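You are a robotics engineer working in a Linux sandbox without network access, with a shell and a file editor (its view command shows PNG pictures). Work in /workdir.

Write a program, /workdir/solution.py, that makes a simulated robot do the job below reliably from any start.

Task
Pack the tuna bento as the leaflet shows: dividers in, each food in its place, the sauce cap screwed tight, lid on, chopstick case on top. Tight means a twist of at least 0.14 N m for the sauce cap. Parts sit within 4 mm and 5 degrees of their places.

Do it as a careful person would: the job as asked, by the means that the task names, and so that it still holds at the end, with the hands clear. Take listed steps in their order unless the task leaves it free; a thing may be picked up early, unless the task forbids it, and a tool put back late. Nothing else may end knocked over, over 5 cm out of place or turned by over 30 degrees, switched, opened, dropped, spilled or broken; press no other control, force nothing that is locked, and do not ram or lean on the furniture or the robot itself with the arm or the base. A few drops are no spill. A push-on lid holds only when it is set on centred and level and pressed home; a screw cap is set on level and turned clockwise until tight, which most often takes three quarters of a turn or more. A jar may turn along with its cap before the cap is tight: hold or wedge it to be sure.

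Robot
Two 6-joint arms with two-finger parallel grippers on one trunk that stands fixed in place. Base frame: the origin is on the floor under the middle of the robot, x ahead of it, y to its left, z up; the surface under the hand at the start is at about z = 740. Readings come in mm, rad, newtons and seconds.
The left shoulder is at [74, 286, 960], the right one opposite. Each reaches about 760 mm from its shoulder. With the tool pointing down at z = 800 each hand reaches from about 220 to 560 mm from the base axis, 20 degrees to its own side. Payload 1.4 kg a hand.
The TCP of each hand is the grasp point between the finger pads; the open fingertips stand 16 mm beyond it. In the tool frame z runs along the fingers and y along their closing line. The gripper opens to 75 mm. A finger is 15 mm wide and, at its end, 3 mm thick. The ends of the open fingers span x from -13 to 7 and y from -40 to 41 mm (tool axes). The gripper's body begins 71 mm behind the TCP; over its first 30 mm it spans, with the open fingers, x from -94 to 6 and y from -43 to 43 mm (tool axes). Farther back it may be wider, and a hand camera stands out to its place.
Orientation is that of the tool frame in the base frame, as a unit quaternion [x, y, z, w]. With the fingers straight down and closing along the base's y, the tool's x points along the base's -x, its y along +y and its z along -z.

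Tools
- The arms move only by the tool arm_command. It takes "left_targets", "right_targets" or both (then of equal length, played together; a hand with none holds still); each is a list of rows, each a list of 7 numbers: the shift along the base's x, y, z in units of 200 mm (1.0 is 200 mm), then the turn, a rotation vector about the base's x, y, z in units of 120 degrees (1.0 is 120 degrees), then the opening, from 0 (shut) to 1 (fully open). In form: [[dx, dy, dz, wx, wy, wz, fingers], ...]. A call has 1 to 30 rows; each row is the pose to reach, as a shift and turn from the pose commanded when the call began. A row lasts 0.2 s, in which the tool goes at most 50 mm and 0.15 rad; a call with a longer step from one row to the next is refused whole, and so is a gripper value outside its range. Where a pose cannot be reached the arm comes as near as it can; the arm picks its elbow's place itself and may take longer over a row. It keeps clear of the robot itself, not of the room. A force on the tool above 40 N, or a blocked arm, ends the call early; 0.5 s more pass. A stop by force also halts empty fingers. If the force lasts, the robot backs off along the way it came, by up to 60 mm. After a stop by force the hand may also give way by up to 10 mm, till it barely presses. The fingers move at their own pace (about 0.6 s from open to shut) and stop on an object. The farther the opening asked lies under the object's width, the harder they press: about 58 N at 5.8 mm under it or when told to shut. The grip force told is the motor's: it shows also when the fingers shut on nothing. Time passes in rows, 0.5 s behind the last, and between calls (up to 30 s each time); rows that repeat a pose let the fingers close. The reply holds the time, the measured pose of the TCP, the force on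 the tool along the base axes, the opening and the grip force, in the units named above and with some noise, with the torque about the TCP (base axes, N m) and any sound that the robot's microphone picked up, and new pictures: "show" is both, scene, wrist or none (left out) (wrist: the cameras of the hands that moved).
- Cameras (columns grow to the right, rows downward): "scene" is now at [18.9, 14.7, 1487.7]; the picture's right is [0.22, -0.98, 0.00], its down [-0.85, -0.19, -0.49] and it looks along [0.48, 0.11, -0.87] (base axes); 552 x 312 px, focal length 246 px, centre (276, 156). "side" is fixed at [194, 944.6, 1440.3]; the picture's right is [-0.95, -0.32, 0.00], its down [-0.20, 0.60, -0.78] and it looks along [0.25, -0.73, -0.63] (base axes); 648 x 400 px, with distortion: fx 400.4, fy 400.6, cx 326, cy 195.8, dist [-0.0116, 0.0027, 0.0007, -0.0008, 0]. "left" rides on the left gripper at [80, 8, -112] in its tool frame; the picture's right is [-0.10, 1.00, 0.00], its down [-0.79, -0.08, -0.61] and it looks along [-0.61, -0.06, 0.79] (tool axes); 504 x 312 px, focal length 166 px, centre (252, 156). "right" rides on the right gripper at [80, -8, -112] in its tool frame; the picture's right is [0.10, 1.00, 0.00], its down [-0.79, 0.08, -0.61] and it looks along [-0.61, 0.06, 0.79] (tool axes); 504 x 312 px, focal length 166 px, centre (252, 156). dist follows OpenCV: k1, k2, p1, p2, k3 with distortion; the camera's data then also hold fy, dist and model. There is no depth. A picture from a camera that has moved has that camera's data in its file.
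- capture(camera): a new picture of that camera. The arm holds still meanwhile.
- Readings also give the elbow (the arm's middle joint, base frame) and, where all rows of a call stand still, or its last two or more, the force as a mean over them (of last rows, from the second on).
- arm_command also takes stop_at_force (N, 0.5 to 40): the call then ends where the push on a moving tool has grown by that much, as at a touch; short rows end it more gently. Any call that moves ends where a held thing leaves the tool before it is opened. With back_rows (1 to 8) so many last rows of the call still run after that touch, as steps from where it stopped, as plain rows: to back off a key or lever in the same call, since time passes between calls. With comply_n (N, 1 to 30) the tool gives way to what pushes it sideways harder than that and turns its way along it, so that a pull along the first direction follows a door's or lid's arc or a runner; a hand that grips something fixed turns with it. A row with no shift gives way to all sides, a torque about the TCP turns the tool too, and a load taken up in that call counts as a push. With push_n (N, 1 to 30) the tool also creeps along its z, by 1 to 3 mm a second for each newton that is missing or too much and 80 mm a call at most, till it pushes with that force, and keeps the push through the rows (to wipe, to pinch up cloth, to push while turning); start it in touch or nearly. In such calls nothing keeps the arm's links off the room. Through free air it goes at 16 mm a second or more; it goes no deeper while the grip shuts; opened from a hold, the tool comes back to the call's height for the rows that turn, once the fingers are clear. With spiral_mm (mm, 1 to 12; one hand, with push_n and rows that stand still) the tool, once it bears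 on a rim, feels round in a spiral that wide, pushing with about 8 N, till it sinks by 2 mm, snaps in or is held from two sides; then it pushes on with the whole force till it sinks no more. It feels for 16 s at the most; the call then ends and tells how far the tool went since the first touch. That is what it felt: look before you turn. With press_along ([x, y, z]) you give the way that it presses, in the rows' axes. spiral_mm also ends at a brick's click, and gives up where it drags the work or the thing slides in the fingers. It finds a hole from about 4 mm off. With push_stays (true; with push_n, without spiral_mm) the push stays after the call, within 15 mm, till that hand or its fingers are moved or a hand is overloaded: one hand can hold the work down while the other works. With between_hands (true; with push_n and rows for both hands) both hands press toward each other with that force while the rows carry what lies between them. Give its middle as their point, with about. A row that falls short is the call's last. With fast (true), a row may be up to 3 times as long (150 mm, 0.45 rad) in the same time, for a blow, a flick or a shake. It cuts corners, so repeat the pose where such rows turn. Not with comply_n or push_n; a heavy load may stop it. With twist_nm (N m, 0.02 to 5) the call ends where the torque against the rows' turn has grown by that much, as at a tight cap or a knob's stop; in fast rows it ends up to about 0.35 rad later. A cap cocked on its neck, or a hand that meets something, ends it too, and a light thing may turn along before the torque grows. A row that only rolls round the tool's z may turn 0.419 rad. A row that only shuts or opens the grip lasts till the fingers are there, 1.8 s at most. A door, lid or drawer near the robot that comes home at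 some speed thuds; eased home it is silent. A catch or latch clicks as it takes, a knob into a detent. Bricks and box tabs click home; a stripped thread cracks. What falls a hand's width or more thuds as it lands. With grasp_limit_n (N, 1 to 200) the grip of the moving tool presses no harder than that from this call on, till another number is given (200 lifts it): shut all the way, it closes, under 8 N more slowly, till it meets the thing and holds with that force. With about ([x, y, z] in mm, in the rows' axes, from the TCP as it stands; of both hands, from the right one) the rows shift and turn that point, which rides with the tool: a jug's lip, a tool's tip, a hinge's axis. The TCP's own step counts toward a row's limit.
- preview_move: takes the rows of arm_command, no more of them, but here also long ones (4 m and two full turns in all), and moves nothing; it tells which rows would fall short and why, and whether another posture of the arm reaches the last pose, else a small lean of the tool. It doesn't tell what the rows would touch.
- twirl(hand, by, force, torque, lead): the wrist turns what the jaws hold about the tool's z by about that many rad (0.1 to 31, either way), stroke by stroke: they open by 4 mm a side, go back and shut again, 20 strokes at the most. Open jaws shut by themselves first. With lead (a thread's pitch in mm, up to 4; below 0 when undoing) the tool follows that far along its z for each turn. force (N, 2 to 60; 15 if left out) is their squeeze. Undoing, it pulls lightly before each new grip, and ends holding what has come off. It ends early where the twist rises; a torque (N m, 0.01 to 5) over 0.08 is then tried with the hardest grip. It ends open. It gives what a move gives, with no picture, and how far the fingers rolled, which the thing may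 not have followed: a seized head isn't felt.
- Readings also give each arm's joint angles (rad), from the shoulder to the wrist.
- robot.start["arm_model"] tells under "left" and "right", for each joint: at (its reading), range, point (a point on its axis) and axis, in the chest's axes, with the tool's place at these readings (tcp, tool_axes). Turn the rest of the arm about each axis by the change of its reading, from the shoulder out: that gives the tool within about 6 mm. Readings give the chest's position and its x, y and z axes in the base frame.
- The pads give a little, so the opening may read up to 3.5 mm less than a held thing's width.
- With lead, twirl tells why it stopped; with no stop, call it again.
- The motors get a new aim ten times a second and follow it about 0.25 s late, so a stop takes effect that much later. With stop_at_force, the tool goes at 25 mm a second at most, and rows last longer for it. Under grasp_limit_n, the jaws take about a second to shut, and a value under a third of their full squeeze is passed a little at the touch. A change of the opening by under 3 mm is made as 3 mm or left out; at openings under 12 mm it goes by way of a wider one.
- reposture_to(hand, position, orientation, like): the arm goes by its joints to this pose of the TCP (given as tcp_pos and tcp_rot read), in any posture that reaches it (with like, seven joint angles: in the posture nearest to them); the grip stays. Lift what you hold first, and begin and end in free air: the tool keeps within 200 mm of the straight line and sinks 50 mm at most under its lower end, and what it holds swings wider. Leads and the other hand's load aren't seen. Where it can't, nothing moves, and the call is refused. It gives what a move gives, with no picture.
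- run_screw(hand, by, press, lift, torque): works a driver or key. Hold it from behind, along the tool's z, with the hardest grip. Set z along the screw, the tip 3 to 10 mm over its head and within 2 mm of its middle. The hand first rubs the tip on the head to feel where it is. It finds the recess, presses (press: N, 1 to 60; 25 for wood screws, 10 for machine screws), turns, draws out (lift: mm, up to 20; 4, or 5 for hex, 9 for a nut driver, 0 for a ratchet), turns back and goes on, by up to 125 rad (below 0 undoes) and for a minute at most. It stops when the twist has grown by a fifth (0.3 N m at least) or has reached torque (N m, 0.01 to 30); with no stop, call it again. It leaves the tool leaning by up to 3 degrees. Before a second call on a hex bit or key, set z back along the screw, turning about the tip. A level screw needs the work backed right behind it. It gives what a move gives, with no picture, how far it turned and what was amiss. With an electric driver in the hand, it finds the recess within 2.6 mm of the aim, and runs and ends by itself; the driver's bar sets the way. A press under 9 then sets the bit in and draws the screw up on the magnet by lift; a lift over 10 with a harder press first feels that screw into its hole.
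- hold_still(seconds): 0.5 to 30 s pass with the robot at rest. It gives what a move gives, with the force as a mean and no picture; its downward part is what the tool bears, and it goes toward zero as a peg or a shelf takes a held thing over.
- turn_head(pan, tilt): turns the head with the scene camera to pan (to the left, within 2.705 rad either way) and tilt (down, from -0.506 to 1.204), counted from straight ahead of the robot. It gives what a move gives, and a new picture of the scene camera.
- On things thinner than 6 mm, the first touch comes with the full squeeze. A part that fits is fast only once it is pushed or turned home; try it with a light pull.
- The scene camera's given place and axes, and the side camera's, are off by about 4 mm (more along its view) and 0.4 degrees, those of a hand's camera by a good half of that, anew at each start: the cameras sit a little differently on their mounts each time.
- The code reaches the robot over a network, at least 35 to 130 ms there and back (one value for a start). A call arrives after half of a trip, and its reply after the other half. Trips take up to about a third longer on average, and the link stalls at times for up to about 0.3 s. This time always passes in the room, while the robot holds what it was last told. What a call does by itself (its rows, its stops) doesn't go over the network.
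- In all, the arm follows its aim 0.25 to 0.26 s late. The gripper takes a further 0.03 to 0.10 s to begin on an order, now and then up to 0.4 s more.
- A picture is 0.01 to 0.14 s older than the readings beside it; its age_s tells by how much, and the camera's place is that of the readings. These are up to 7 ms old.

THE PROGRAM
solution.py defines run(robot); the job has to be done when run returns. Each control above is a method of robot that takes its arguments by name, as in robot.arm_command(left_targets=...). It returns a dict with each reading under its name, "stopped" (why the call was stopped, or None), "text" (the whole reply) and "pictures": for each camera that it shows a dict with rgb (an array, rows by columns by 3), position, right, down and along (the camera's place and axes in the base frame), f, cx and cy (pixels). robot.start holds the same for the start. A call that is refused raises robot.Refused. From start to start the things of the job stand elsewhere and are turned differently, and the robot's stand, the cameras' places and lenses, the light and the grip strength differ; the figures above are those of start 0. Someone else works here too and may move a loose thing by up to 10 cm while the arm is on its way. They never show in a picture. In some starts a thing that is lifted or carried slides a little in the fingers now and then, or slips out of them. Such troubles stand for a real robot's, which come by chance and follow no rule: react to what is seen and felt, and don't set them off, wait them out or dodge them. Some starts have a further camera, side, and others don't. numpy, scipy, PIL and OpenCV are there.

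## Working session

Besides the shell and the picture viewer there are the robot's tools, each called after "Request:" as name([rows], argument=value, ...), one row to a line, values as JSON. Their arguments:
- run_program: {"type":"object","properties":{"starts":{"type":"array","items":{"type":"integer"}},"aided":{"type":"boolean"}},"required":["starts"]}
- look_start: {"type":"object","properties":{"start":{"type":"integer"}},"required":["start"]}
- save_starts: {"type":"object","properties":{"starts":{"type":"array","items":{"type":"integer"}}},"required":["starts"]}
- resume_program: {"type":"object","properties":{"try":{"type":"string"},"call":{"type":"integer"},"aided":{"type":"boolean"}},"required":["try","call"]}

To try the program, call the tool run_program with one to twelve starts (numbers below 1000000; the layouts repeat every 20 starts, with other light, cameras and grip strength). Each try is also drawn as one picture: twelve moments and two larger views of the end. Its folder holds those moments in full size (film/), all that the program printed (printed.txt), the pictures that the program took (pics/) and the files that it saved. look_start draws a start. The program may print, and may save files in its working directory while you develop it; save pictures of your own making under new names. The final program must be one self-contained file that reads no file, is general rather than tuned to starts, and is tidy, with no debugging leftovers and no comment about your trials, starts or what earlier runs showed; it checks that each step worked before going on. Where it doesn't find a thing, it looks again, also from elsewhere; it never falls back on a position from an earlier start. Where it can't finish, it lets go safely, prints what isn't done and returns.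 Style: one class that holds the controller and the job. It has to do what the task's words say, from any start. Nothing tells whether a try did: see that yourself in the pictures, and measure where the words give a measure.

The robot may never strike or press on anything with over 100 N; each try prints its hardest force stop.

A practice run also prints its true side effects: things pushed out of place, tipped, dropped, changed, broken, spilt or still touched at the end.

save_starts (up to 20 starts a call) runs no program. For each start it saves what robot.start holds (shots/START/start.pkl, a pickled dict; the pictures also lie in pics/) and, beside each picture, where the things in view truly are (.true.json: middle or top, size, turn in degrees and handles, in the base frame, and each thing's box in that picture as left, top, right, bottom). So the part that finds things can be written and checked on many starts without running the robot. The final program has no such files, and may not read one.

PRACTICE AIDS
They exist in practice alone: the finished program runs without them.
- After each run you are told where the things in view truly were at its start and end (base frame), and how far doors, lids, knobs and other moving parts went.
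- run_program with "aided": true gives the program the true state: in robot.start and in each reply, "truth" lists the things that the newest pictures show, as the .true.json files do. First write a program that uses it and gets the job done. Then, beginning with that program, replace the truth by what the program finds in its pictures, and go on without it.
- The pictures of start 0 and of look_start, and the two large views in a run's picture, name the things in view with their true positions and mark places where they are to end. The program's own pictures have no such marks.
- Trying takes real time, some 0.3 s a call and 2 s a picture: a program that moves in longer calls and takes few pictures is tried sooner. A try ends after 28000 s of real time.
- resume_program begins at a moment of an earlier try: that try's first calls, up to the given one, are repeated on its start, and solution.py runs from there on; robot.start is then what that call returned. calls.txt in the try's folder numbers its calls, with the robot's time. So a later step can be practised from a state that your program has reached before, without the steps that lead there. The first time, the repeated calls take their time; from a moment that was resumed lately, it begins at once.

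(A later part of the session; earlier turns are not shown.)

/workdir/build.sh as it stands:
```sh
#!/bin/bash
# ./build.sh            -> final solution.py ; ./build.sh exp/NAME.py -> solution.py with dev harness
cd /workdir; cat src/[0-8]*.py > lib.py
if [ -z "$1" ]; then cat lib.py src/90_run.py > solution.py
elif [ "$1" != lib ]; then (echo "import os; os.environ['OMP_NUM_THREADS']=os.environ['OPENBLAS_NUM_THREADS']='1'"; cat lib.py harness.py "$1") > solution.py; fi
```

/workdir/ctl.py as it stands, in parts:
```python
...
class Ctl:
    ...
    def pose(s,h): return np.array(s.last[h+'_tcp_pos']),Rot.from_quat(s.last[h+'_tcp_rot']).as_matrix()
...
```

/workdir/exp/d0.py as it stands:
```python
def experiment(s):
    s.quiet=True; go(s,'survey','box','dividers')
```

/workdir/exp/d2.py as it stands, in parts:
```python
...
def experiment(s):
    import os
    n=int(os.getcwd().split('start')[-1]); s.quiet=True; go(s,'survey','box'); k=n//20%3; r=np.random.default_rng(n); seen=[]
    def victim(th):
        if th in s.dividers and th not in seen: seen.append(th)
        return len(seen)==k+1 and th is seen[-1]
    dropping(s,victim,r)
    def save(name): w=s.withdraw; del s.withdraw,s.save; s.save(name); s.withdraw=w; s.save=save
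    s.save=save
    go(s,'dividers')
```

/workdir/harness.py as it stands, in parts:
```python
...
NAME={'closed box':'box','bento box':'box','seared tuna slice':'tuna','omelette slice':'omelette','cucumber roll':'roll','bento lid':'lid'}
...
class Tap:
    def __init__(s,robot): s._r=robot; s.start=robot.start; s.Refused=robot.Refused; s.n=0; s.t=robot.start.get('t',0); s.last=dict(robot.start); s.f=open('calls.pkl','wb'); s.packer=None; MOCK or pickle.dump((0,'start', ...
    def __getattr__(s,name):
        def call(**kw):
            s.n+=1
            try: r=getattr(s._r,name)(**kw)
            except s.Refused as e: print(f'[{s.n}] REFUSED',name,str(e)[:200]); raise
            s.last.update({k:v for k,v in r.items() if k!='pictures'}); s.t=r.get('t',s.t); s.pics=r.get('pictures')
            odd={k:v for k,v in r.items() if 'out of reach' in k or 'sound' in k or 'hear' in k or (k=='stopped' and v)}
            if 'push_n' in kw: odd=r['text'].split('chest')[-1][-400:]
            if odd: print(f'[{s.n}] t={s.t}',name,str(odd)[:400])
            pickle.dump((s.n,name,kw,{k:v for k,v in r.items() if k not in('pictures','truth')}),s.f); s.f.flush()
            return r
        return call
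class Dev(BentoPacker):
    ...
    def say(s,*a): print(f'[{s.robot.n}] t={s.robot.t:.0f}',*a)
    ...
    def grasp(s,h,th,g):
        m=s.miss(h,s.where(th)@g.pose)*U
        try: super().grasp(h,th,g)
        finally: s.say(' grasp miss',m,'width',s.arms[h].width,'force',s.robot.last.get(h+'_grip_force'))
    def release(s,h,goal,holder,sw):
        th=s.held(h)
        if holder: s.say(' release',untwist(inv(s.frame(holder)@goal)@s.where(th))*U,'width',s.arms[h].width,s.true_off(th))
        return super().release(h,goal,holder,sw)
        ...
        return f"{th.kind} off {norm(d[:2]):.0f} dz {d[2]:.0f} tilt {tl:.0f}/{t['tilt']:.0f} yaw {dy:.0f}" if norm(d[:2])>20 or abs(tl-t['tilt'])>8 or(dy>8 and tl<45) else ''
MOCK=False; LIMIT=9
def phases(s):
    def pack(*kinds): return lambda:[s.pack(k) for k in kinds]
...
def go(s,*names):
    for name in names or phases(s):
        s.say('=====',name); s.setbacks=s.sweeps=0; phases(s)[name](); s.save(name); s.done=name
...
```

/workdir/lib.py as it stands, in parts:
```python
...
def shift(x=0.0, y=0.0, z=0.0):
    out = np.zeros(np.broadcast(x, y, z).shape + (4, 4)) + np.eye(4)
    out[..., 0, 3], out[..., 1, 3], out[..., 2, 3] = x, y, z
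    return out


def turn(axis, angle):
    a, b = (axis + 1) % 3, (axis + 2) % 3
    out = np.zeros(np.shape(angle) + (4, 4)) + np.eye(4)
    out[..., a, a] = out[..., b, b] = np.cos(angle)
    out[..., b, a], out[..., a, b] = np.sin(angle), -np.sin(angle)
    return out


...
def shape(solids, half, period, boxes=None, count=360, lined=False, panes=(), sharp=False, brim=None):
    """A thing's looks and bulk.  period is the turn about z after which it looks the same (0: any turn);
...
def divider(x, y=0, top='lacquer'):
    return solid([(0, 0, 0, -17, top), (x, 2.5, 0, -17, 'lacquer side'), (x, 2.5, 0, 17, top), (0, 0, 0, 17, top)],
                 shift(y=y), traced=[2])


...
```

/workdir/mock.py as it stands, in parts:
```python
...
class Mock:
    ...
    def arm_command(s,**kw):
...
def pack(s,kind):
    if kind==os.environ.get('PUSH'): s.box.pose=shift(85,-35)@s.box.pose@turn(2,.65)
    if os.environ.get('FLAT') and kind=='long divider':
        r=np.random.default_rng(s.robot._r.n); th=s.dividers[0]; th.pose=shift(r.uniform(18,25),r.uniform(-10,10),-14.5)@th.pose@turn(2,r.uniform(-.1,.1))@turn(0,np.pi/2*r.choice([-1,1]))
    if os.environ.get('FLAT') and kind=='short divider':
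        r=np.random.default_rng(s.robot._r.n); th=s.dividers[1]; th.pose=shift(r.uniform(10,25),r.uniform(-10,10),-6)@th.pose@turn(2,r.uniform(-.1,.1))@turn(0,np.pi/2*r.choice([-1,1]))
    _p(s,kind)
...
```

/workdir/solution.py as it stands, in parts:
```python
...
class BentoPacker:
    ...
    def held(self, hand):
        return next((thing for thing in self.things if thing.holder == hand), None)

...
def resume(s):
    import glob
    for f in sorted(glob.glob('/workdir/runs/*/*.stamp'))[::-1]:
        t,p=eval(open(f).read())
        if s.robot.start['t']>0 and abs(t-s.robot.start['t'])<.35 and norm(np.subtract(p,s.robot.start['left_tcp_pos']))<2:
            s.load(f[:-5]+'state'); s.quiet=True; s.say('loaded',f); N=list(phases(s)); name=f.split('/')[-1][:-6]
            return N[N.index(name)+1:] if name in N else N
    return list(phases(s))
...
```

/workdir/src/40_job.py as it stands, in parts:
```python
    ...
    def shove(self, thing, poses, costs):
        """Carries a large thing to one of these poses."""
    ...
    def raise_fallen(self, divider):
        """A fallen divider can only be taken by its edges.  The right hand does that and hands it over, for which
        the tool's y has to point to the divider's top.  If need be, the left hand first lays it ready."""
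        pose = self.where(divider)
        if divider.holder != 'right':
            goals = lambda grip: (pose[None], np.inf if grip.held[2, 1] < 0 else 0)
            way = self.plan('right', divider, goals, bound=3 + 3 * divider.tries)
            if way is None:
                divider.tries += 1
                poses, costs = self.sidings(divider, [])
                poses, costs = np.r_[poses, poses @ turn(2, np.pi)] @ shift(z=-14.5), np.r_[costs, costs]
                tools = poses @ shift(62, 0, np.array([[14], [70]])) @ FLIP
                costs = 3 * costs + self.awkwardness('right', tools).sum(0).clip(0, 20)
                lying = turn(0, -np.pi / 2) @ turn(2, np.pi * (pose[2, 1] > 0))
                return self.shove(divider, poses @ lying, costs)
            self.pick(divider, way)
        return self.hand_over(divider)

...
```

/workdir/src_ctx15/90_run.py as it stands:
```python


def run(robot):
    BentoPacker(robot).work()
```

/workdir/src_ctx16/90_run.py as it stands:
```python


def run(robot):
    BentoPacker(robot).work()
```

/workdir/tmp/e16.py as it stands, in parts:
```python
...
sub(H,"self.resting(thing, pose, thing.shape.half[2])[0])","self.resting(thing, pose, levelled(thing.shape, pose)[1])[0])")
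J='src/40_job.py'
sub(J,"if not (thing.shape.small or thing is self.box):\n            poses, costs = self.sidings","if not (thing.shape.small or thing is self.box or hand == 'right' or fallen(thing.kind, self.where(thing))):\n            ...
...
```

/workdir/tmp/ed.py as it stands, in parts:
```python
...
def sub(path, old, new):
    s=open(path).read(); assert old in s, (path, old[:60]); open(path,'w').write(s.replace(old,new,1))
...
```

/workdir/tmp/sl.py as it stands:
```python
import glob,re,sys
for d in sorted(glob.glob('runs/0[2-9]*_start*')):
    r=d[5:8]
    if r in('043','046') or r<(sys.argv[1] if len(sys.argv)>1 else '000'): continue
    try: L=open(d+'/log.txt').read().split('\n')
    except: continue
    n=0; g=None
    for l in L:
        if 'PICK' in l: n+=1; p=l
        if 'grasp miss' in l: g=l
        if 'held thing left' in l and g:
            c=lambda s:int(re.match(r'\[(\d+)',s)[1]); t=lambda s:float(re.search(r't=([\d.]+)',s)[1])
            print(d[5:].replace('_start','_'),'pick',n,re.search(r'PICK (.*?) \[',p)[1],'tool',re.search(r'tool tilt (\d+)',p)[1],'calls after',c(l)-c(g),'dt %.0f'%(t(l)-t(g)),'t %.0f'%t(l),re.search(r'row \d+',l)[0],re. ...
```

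```bash
cd /workdir; for s in 421 423 464 446; do echo "--- $s"; sed -n '/DROP/,$p' runs/050_start$s/log.txt | grep -vE "^ |^Trace|^During|^$|grasp miss|setback|state saved|height|release|see " | cut -c1-175 | head -9; done
```

```text
--- 421
[121] t=287 DROP long divider [  6.4 -23.7  -7.8]
[123] t=290 TRUE [([330.0, 146.0, 759.0], -90.0, 119)]
placing the long divider: the long divider slipped out of the fingers
[129] t=301  look for long divider [336.5 154.6 767. ] 30 from 123 0.54 tilt 121
[129] t=301 FALLEN long divider None [323.8 153.6 759.6] [ 0.5  0.  -0.9] [-0.9 -0.  -0.5] [448.7 301.3 777.4]
placing the long divider: the long divider cannot be moved
[135] t=323  look for long divider [323.8 153.6 759.6] 30 from 129 0.53 tilt 121
[135] t=323 FALLEN long divider None [324.  152.8 758.8] [ 0.5  0.  -0.9] [-0.9 -0.  -0.5] [448.9 301.4 777.3]
placing the long divider: the long divider cannot be moved
--- 423
[145] t=337 DROP long divider [21.   3.8 23.4]
[147] t=340 TRUE [([448.0, 221.0, 759.0], -90.0, 63)]
placing the long divider: the long divider slipped out of the fingers
[153] t=353  look for long divider [432.3 230.6 767. ] 30 from 147 0.52 tilt 61
[153] t=353 FALLEN long divider None [432.1 226.  758.6] [-0.5 -0.  -0.9] [-0.9 -0.   0.5] [459.  502.6 777.3]
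placing the long divider: the long divider cannot be moved
[159] t=380  look for long divider [432.1 226.  758.6] 30 from 153 0.56 tilt 62
[159] t=380 FALLEN long divider None [433.1 223.6 758.6] [-0.5  0.  -0.9] [-0.9 -0.   0.5] [460.6 500.  777.3]
placing the long divider: the long divider cannot be moved
--- 464
[255] t=508 DROP short divider [19.3 -2.4 24.8]
[257] t=511 TRUE [([330.0, 19.0, 759.0], -90.0, 61), ([459.0, 233.0, 777.0], 0.0, 0)]
placing the short divider: the short divider slipped out of the fingers
[264] t=526  look for short divider [330.   16.4 767. ] 30 from 257 0.52 tilt 61
[264] t=526 FALLEN short divider None [334.   19.8 759.4] [-0.5  0.   0.9] [ 0.9 -0.   0.5] [465.1 272.9 777.4]
placing the short divider: the short divider cannot be moved
[270] t=549  look for short divider [334.   19.8 759.4] 30 from 264 0.54 tilt 61
[270] t=549 FALLEN short divider None [332.8  20.2 759.2] [-0.5 -0.   0.9] [ 0.9 -0.   0.5] [465.  273.2 777.4]
placing the short divider: the short divider cannot be moved
--- 446
[200] t=402 DROP short divider [25.5 18.8 -3.1]
[202] t=405 TRUE [([400.0, 140.0, 767.0], -91.0, 0), ([376.0, 160.0, 760.0], -91.0, 59)]
placing the short divider: the short divider slipped out of the fingers
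[209] t=420  look for short divider [391.2 151.6 767. ] 30 from 202 0.56 tilt 58
[209] t=420 FALLEN short divider None [380.6 150.4 758.8] [-0.5  0.  -0.8] [-0.8  0.1  0.5] [481.8 410.8 777. ]
placing the short divider: the short divider cannot be moved
[216] t=443  look for short divider [380.6 150.4 758.8] 30 from 210 0.54 tilt 59
[216] t=443 FALLEN short divider None [380.7 150.8 759.9] [-0.5  0.  -0.9] [-0.9  0.1  0.5] [481.9 411.4 777. ]
placing the short divider: the short divider cannot be moved
```

```bash
cd /workdir && cat > tmp/e1.py <<'EOF'
from ed import *
sub('src/40_job.py','''                lying = turn(0, -np.pi / 2) @ turn(2, np.pi * (pose[2, 1] > 0))
                return self.shove(divider, poses @ lying, costs)''','''                lying = turn(2, np.arctan2(*pose[:2, 2])) @ shift(*-pose[:3, 3]) @ pose
                return self.shove(divider, poses @ shift(z=abs(pose[2, :3]) @ divider.shape.half - 2.5) @ lying, costs)''')
sub('mock.py',"@turn(0,np.pi/2*r.choice([-1,1]))\n    if os.environ.get('FLAT') and kind=='short","@turn(0,np.pi/2*r.choice([-1,1])); th.pose=shift(z=7.5)@th.pose@turn(0,.52*r.choice([-1,1]))\n    if os.environ.get('FLAT') and kind=='short")
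EOF
cd tmp && python e1.py && cd .. && ./build.sh exp/d0.py && (FLAT=1 timeout 550 python mock.py 0 1 > tmp/m1.txt 2>&1 & FLAT=1 timeout 550 python mock.py 3 4 > tmp/m2.txt 2>&1; wait); cat tmp/m1.txt tmp/m2.txt | grep -E "== start|PICK long|FALLEN long|done|placing" | cut -c1-180
```

```text
== start 0
[53] t=87 FALLEN long divider None [415.5  65.4 760. ] [-0.5  0.  -0.9] [ 0.9 -0.1 -0.5] [515.5 295.  777.5]
[53] t=87 PICK long divider left [415.5  65.4 760. ] tilt 120 tool tilt 16 askew 0 open 52/32 cost 1.8/5.4 -> [455.6  -5.  760.6] yaw -60 tilt 120
[69] t=115 FALLEN long divider None [455.6  -5.  752.5] [ 0. -0. -1.] [0.9 0.5 0. ] [515.5 295.  777.5]
[69] t=115 PICK long divider right [455.6  -5.  752.5] tilt 90 tool tilt 25 askew 0 open 54/34 cost 1.5/2.6 -> [455.6  -5.  752.5] yaw -60 tilt 90
[83] t=148 PICK long divider left [270.   90.  900.1] tilt 20 tool tilt 20 askew 0 open 25/5 cost 0.0/0.0
[221] t=354 done dividers  real 34 cpu 35
== start 1
[21] t=35 FALLEN long divider None [364.6 179.  760. ] [-0.5  0.   0.9] [-0.9  0.1 -0.5] [465.5 305.  777.5]
[21] t=35 PICK long divider left [364.6 179.  760. ] tilt 120 tool tilt 8 askew 0 open 52/32 cost 1.6/4.9 -> [360.6  35.  760.6] yaw -15 tilt 120
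[36] t=59 FALLEN long divider None [360.6  35.  752.5] [-0.  0.  1.] [-0.3 -1.   0. ] [465.5 305.  777.5]
[36] t=59 PICK long divider right [360.6  35.  752.5] tilt 90 tool tilt 8 askew 0 open 54/34 cost 2.0/4.0 -> [360.6  35.  752.5] yaw -15 tilt 90
[51] t=104 PICK long divider left [269.9  30.  900. ] tilt 20 tool tilt 20 askew 0 open 25/5 cost 0.0/0.0
[170] t=280 done dividers  real 16 cpu 50
== start 3
[53] t=85 FALLEN long divider None [453.6 212.7 760. ] [-0.5 -0.   0.9] [-0.9 -0.1 -0.5] [467.5 502.9 777.5]
[53] t=85 PICK long divider left [453.6 212.7 760. ] tilt 120 tool tilt 8 askew 0 open 52/32 cost 1.6/8.9 -> [377.6 113.  760.6] yaw -15 tilt 120
[70] t=113 FALLEN long divider None [377.5 113.  751.5] [-0.  0.  1.] [-0.3 -1.   0. ] [467.5 502.9 777.5]
[70] t=113 PICK long divider right [377.5 113.  751.5] tilt 90 tool tilt 16 askew 0 open 54/34 cost 0.3/0.3 -> [377.5 113.  751.5] yaw -15 tilt 90
[85] t=156 PICK long divider left [270.  90. 900.] tilt 20 tool tilt 20 askew 0 open 25/5 cost 0.0/0.0
[225] t=375 done dividers  real 53 cpu 54
== start 4
[37] t=62 FALLEN long divider None [367.6  20.2 760. ] [0.5 0.  0.9] [-0.9 -0.1  0.5] [465.5 305.  777.5]
[37] t=62 PICK long divider left [367.6  20.2 760. ] tilt 60 tool tilt 9 askew 0 open 52/32 cost 1.6/3.2 -> [375.6 125.  760.6] yaw -15 tilt 60
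[53] t=86 FALLEN long divider None [375.5 125.  752.5] [-0.  0.  1.] [-0.3 -1.   0. ] [465.5 305.  777.5]
[53] t=86 PICK long divider right [375.5 125.  752.5] tilt 90 tool tilt 25 askew 0 open 54/34 cost 1.5/2.6 -> [375.5 125.  752.5] yaw -15 tilt 90
[68] t=127 PICK long divider left [270.  90. 900.] tilt 20 tool tilt 20 askew 0 open 25/5 cost 0.0/0.0
[189] t=305 done dividers  real 21 cpu 74
```

```bash
cd /workdir && python - <<'EOF'
s=open('harness.py').read()
s=s.replace("""            try: r=getattr(s._r,name)(**kw)
""","""            try: r=s.dropped(kw) if name=='arm_command' and s.drop and s.drop[0]+'_targets' in kw and not {'push_n','twist_nm'}&set(kw) and s.t+.2*len(kw[s.drop[0]+'_targets'])>s.drop[1] else getattr(s._r,name)(**kw)
""")
s=s.replace("""    def __getattr__(s,name):
        def call""","""    drop=None
    def dropped(s,kw):
        h,at,kind=s.drop; s.drop=None; rows=kw[h+'_targets']; k=min(max(int((at-s.t)/.2),0),27); w=min((s.last[h+'_width']+12)/75,1)
        s._r.arm_command(**{h+'_targets':rows[:k]+[rows[min(k+j,len(rows)-1)][:6]+[w] for j in range(3)]}); s.n+=1
        r=dict(s._r.arm_command(**{h+'_targets':[[0]*7]*5},show='both')); r['stopped']='forced drop'
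        print(f'[{s.n}] FORCED DROP',kind,h,r[h+'_tcp_pos'],[(t['centre'],t['yaw'],t['tilt']) for t in r.get('truth',[]) if NAME.get(t['name'],t['name'])==kind]); return r
    def __getattr__(s,name):
        def call""")
s=s.replace("""        try: super().grasp(h,th,g)
""","""        try: super().grasp(h,th,g); s.robot.drop=VICTIM(s,h,th)
""")
s=s.replace("""        th=s.held(h)
        if holder: s.say(' release'""","""        th=s.held(h); s.robot.drop=None
        if holder: s.say(' release'""")
s=s.replace("MOCK=False; LIMIT=9","MOCK=False; LIMIT=9\ndef VICTIM(s,h,th): return None")
open('harness.py','w').write(s)
EOF
python - <<'EOF'
s=open('/workdir/exp/d2.py').read()
s=s.replace("s.quiet=True; go(s,'survey','box');","s.quiet=True; go(s,'survey','box')\n    if n>=480: return timed(s,n)\n    if 1:")
s=s.replace("if 1: k=n//20%3; r=np.random.default_rng(n); seen=[]","k=n//20%3; r=np.random.default_rng(n); seen=[]")
s+='''
def timed(s,n):
    global VICTIM
    r=np.random.default_rng(n); seen=[]
    def VICTIM(s,h,th):
        if th in s.dividers and th not in seen:
            seen.append(th)
            if len(seen)==1+n//20%3: return h,s.robot.t+r.uniform(3,8),th.kind
    go(s,'dividers')
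'''
open('/workdir/exp/d3.py','w').write(s)
EOF
./build.sh exp/d3.py; tail -24 solution.py; python tmp/sl.py 2>/dev/null | tail -30 | cut -c1-170
```

```text
            s.follow(hand,s.joints_for(hand,straight(s.tool(hand),backed(s.tool(hand),25),8)),w+9); s.fingers(hand,0); s.arms[hand].hold=hold
            s.say('TRUE',[(t['centre'],t['yaw'],t['tilt']) for t in s.truth(th.kind)]); s.check_hold(hand)
    s.withdraw=withdraw
def experiment(s):
    import os
    n=int(os.getcwd().split('start')[-1]); s.quiet=True; go(s,'survey','box')
    if n>=480: return timed(s,n)
    k=n//20%3; r=np.random.default_rng(n); seen=[]
    def victim(th):
        if th in s.dividers and th not in seen: seen.append(th)
        return len(seen)==k+1 and th is seen[-1]
    dropping(s,victim,r)
    def save(name): w=s.withdraw; del s.withdraw,s.save; s.save(name); s.withdraw=w; s.save=save
    s.save=save
    go(s,'dividers')

def timed(s,n):
    global VICTIM
    r=np.random.default_rng(n); seen=[]
    def VICTIM(s,h,th):
        if th in s.dividers and th not in seen:
            seen.append(th)
            if len(seen)==1+n//20%3: return h,s.robot.t+r.uniform(3,8),th.kind
    go(s,'dividers')
032_7 pick 16 rice ball left tool 25 calls after 2 dt 5 t 935 row 8 width 46.8 force 3.4
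033_3 pick 22 rice ball right tool 38 calls after 1 dt 3 t 1085 row 6 width 30.3 force 5.9
033_7 pick 1 box left tool 0 calls after 1 dt 2 t 276 row 6 width 4.8 force 56.1
033_7 pick 7 tuna left tool 0 calls after 1 dt 3 t 505 row 7 width 42.0 force 5.0
033_8 pick 1 lid left tool 25 calls after 3 dt 8 t 266 row 16 width 35.1 force 26.9
033_8 pick 27 ginger cup left tool 18 calls after 2 dt 6 t 1293 row 13 width 34.4 force 6.7
034_7 pick 1 box left tool 0 calls after 1 dt 2 t 265 row 5 width 4.8 force 55.9
036_17 pick 2 case left tool 0 calls after 1 dt 2 t 284 row 5 width 21.5 force 21.3
036_17 pick 17 rice ball right tool 45 calls after 1 dt 2 t 911 row 5 width 30.0 force 4.0
036_17 pick 21 rice ball right tool 35 calls after 1 dt 3 t 1049 row 6 width 35.9 force 3.6
036_18 pick 8 tuna right tool 0 calls after 2 dt 5 t 485 row 8 width 21.4 force 2.9
036_18 pick 24 roll left tool 20 calls after 1 dt 3 t 1163 row 6 width 29.2 force 3.9
042_107 pick 9 tuna left tool 0 calls after 1 dt 2 t 578 row 8 width 42.0 force 6.3
042_112 pick 1 lid left tool 25 calls after 1 dt 2 t 256 row 7 width 35.0 force 27.5
042_112 pick 15 omelette right tool 35 calls after 2 dt 6 t 853 row 10 width 39.7 force 7.1
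042_115 pick 3 box left tool 0 calls after 1 dt 2 t 420 row 10 width 4.9 force 57.2
042_115 pick 34 lid left tool 32 calls after 1 dt 3 t 2008 row 7 width 35.0 force 28.2
047_100 pick 12 tuna left tool 0 calls after 1 dt 2 t 656 row 6 width 43.8 force 1.1
047_104 pick 19 rice ball right tool 20 calls after 2 dt 5 t 1005 row 6 width 30.2 force 2.3
047_121 pick 30 case left tool 0 calls after 1 dt 2 t 1692 row 5 width 21.4 force 22.2
047_126 pick 6 short divider left tool 16 calls after 1 dt 2 t 413 row 6 width 4.2 force 57.9
047_132 pick 17 rice ball right tool 39 calls after 1 dt 3 t 1002 row 4 width 52.1 force 2.2
047_132 pick 33 lid left tool 17 calls after 1 dt 3 t 2042 row 8 width 35.0 force 28.0
047_135 pick 18 rice ball left tool 50 calls after 1 dt 3 t 1041 row 5 width 32.4 force 2.4
047_135 pick 19 rice ball left tool 49 calls after 1 dt 2 t 1078 row 4 width 33.1 force 1.2
048_389 pick 2 case left tool 0 calls after 1 dt 2 t 270 row 7 width 21.5 force 22.0
048_411 pick 1 lid left tool 16 calls after 3 dt 6 t 224 row 11 width 35.1 force 28.1
049_442 pick 6 short divider right tool 8 calls after 1 dt 2 t 410 row 7 width 32.7 force 58.0
050_442 pick 4 long divider left tool 0 calls after 1 dt 3 t 367 row 6 width 4.2 force 57.5
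050_464 pick 3 long divider left tool 0 calls after 1 dt 2 t 375 row 5 width 4.4 force 49.9
```

```bash
cd /workdir && python - <<'EOF'
s=open('/workdir/exp/d3.py').read()
s=s.replace("s.quiet=True; go(s,'survey','box')\n    if n>=480: return timed(s,n)\n","s.quiet=True\n    if n>=480: return timed(s,n)\n    go(s,'survey','box')\n")
s=s[:s.index('def timed')]+'''def timed(s,n):
    global VICTIM
    r=np.random.default_rng(n); seen=[]
    def VICTIM(s,h,th):
        if th.number not in seen and len(seen)<5 and r.random()<.17:
            seen.append(th.number); return h,s.robot.t+(r.uniform(.7,1.6) if r.random()<.45 else r.uniform(3,8)),th.kind
    go(s,*resume(s))
'''
open('/workdir/exp/d3.py','w').write(s)
EOF
./build.sh exp/d3.py; python -c "import ast;ast.parse(open('solution.py').read())"; cat sb.sh lg.sh
```

```text
#!/bin/bash
# sb.sh RUN [starts] : phases, setbacks, misplacements
for d in runs/$1_start*; do n=${d##*start}; if [ -n "$2" ] && [[ ! " $2 " =~ " $n " ]]; then continue; fi
echo "--- $n: $(grep '] t=.*=====' $d/log.txt | sed 's/ t=[0-9]* ===== /:/; s/\[//; s/\]//' | tr '\n' ' ')"
grep -v '^  \|^Trace\|^$\|^During\|state saved\|=====' $d/log.txt | awk '/^\[/{n=$1} /^[a-z][a-z ]*: /&&!/^head/{print n,$0} / OFF |REFUSED|heard|stopped.:|out of reach|table views/{print}' | sed 's/ t=[0-9.]*//; s/  */ /g; s/placing the //' | cut -c1-150; done
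#!/bin/bash
# lg.sh RUN_START PHASE [lines] : log from that phase on
r=runs/${1/_/_start}; echo "--- $1"; sed -n "/===== $2/,\$p" $r/log.txt | grep -v '^  \|^Trace\|^$\|^During\|state saved' | sed 's/ t=[0-9.]*//; s/  */ /g' | cut -c1-230 | head -${3:-60}
```

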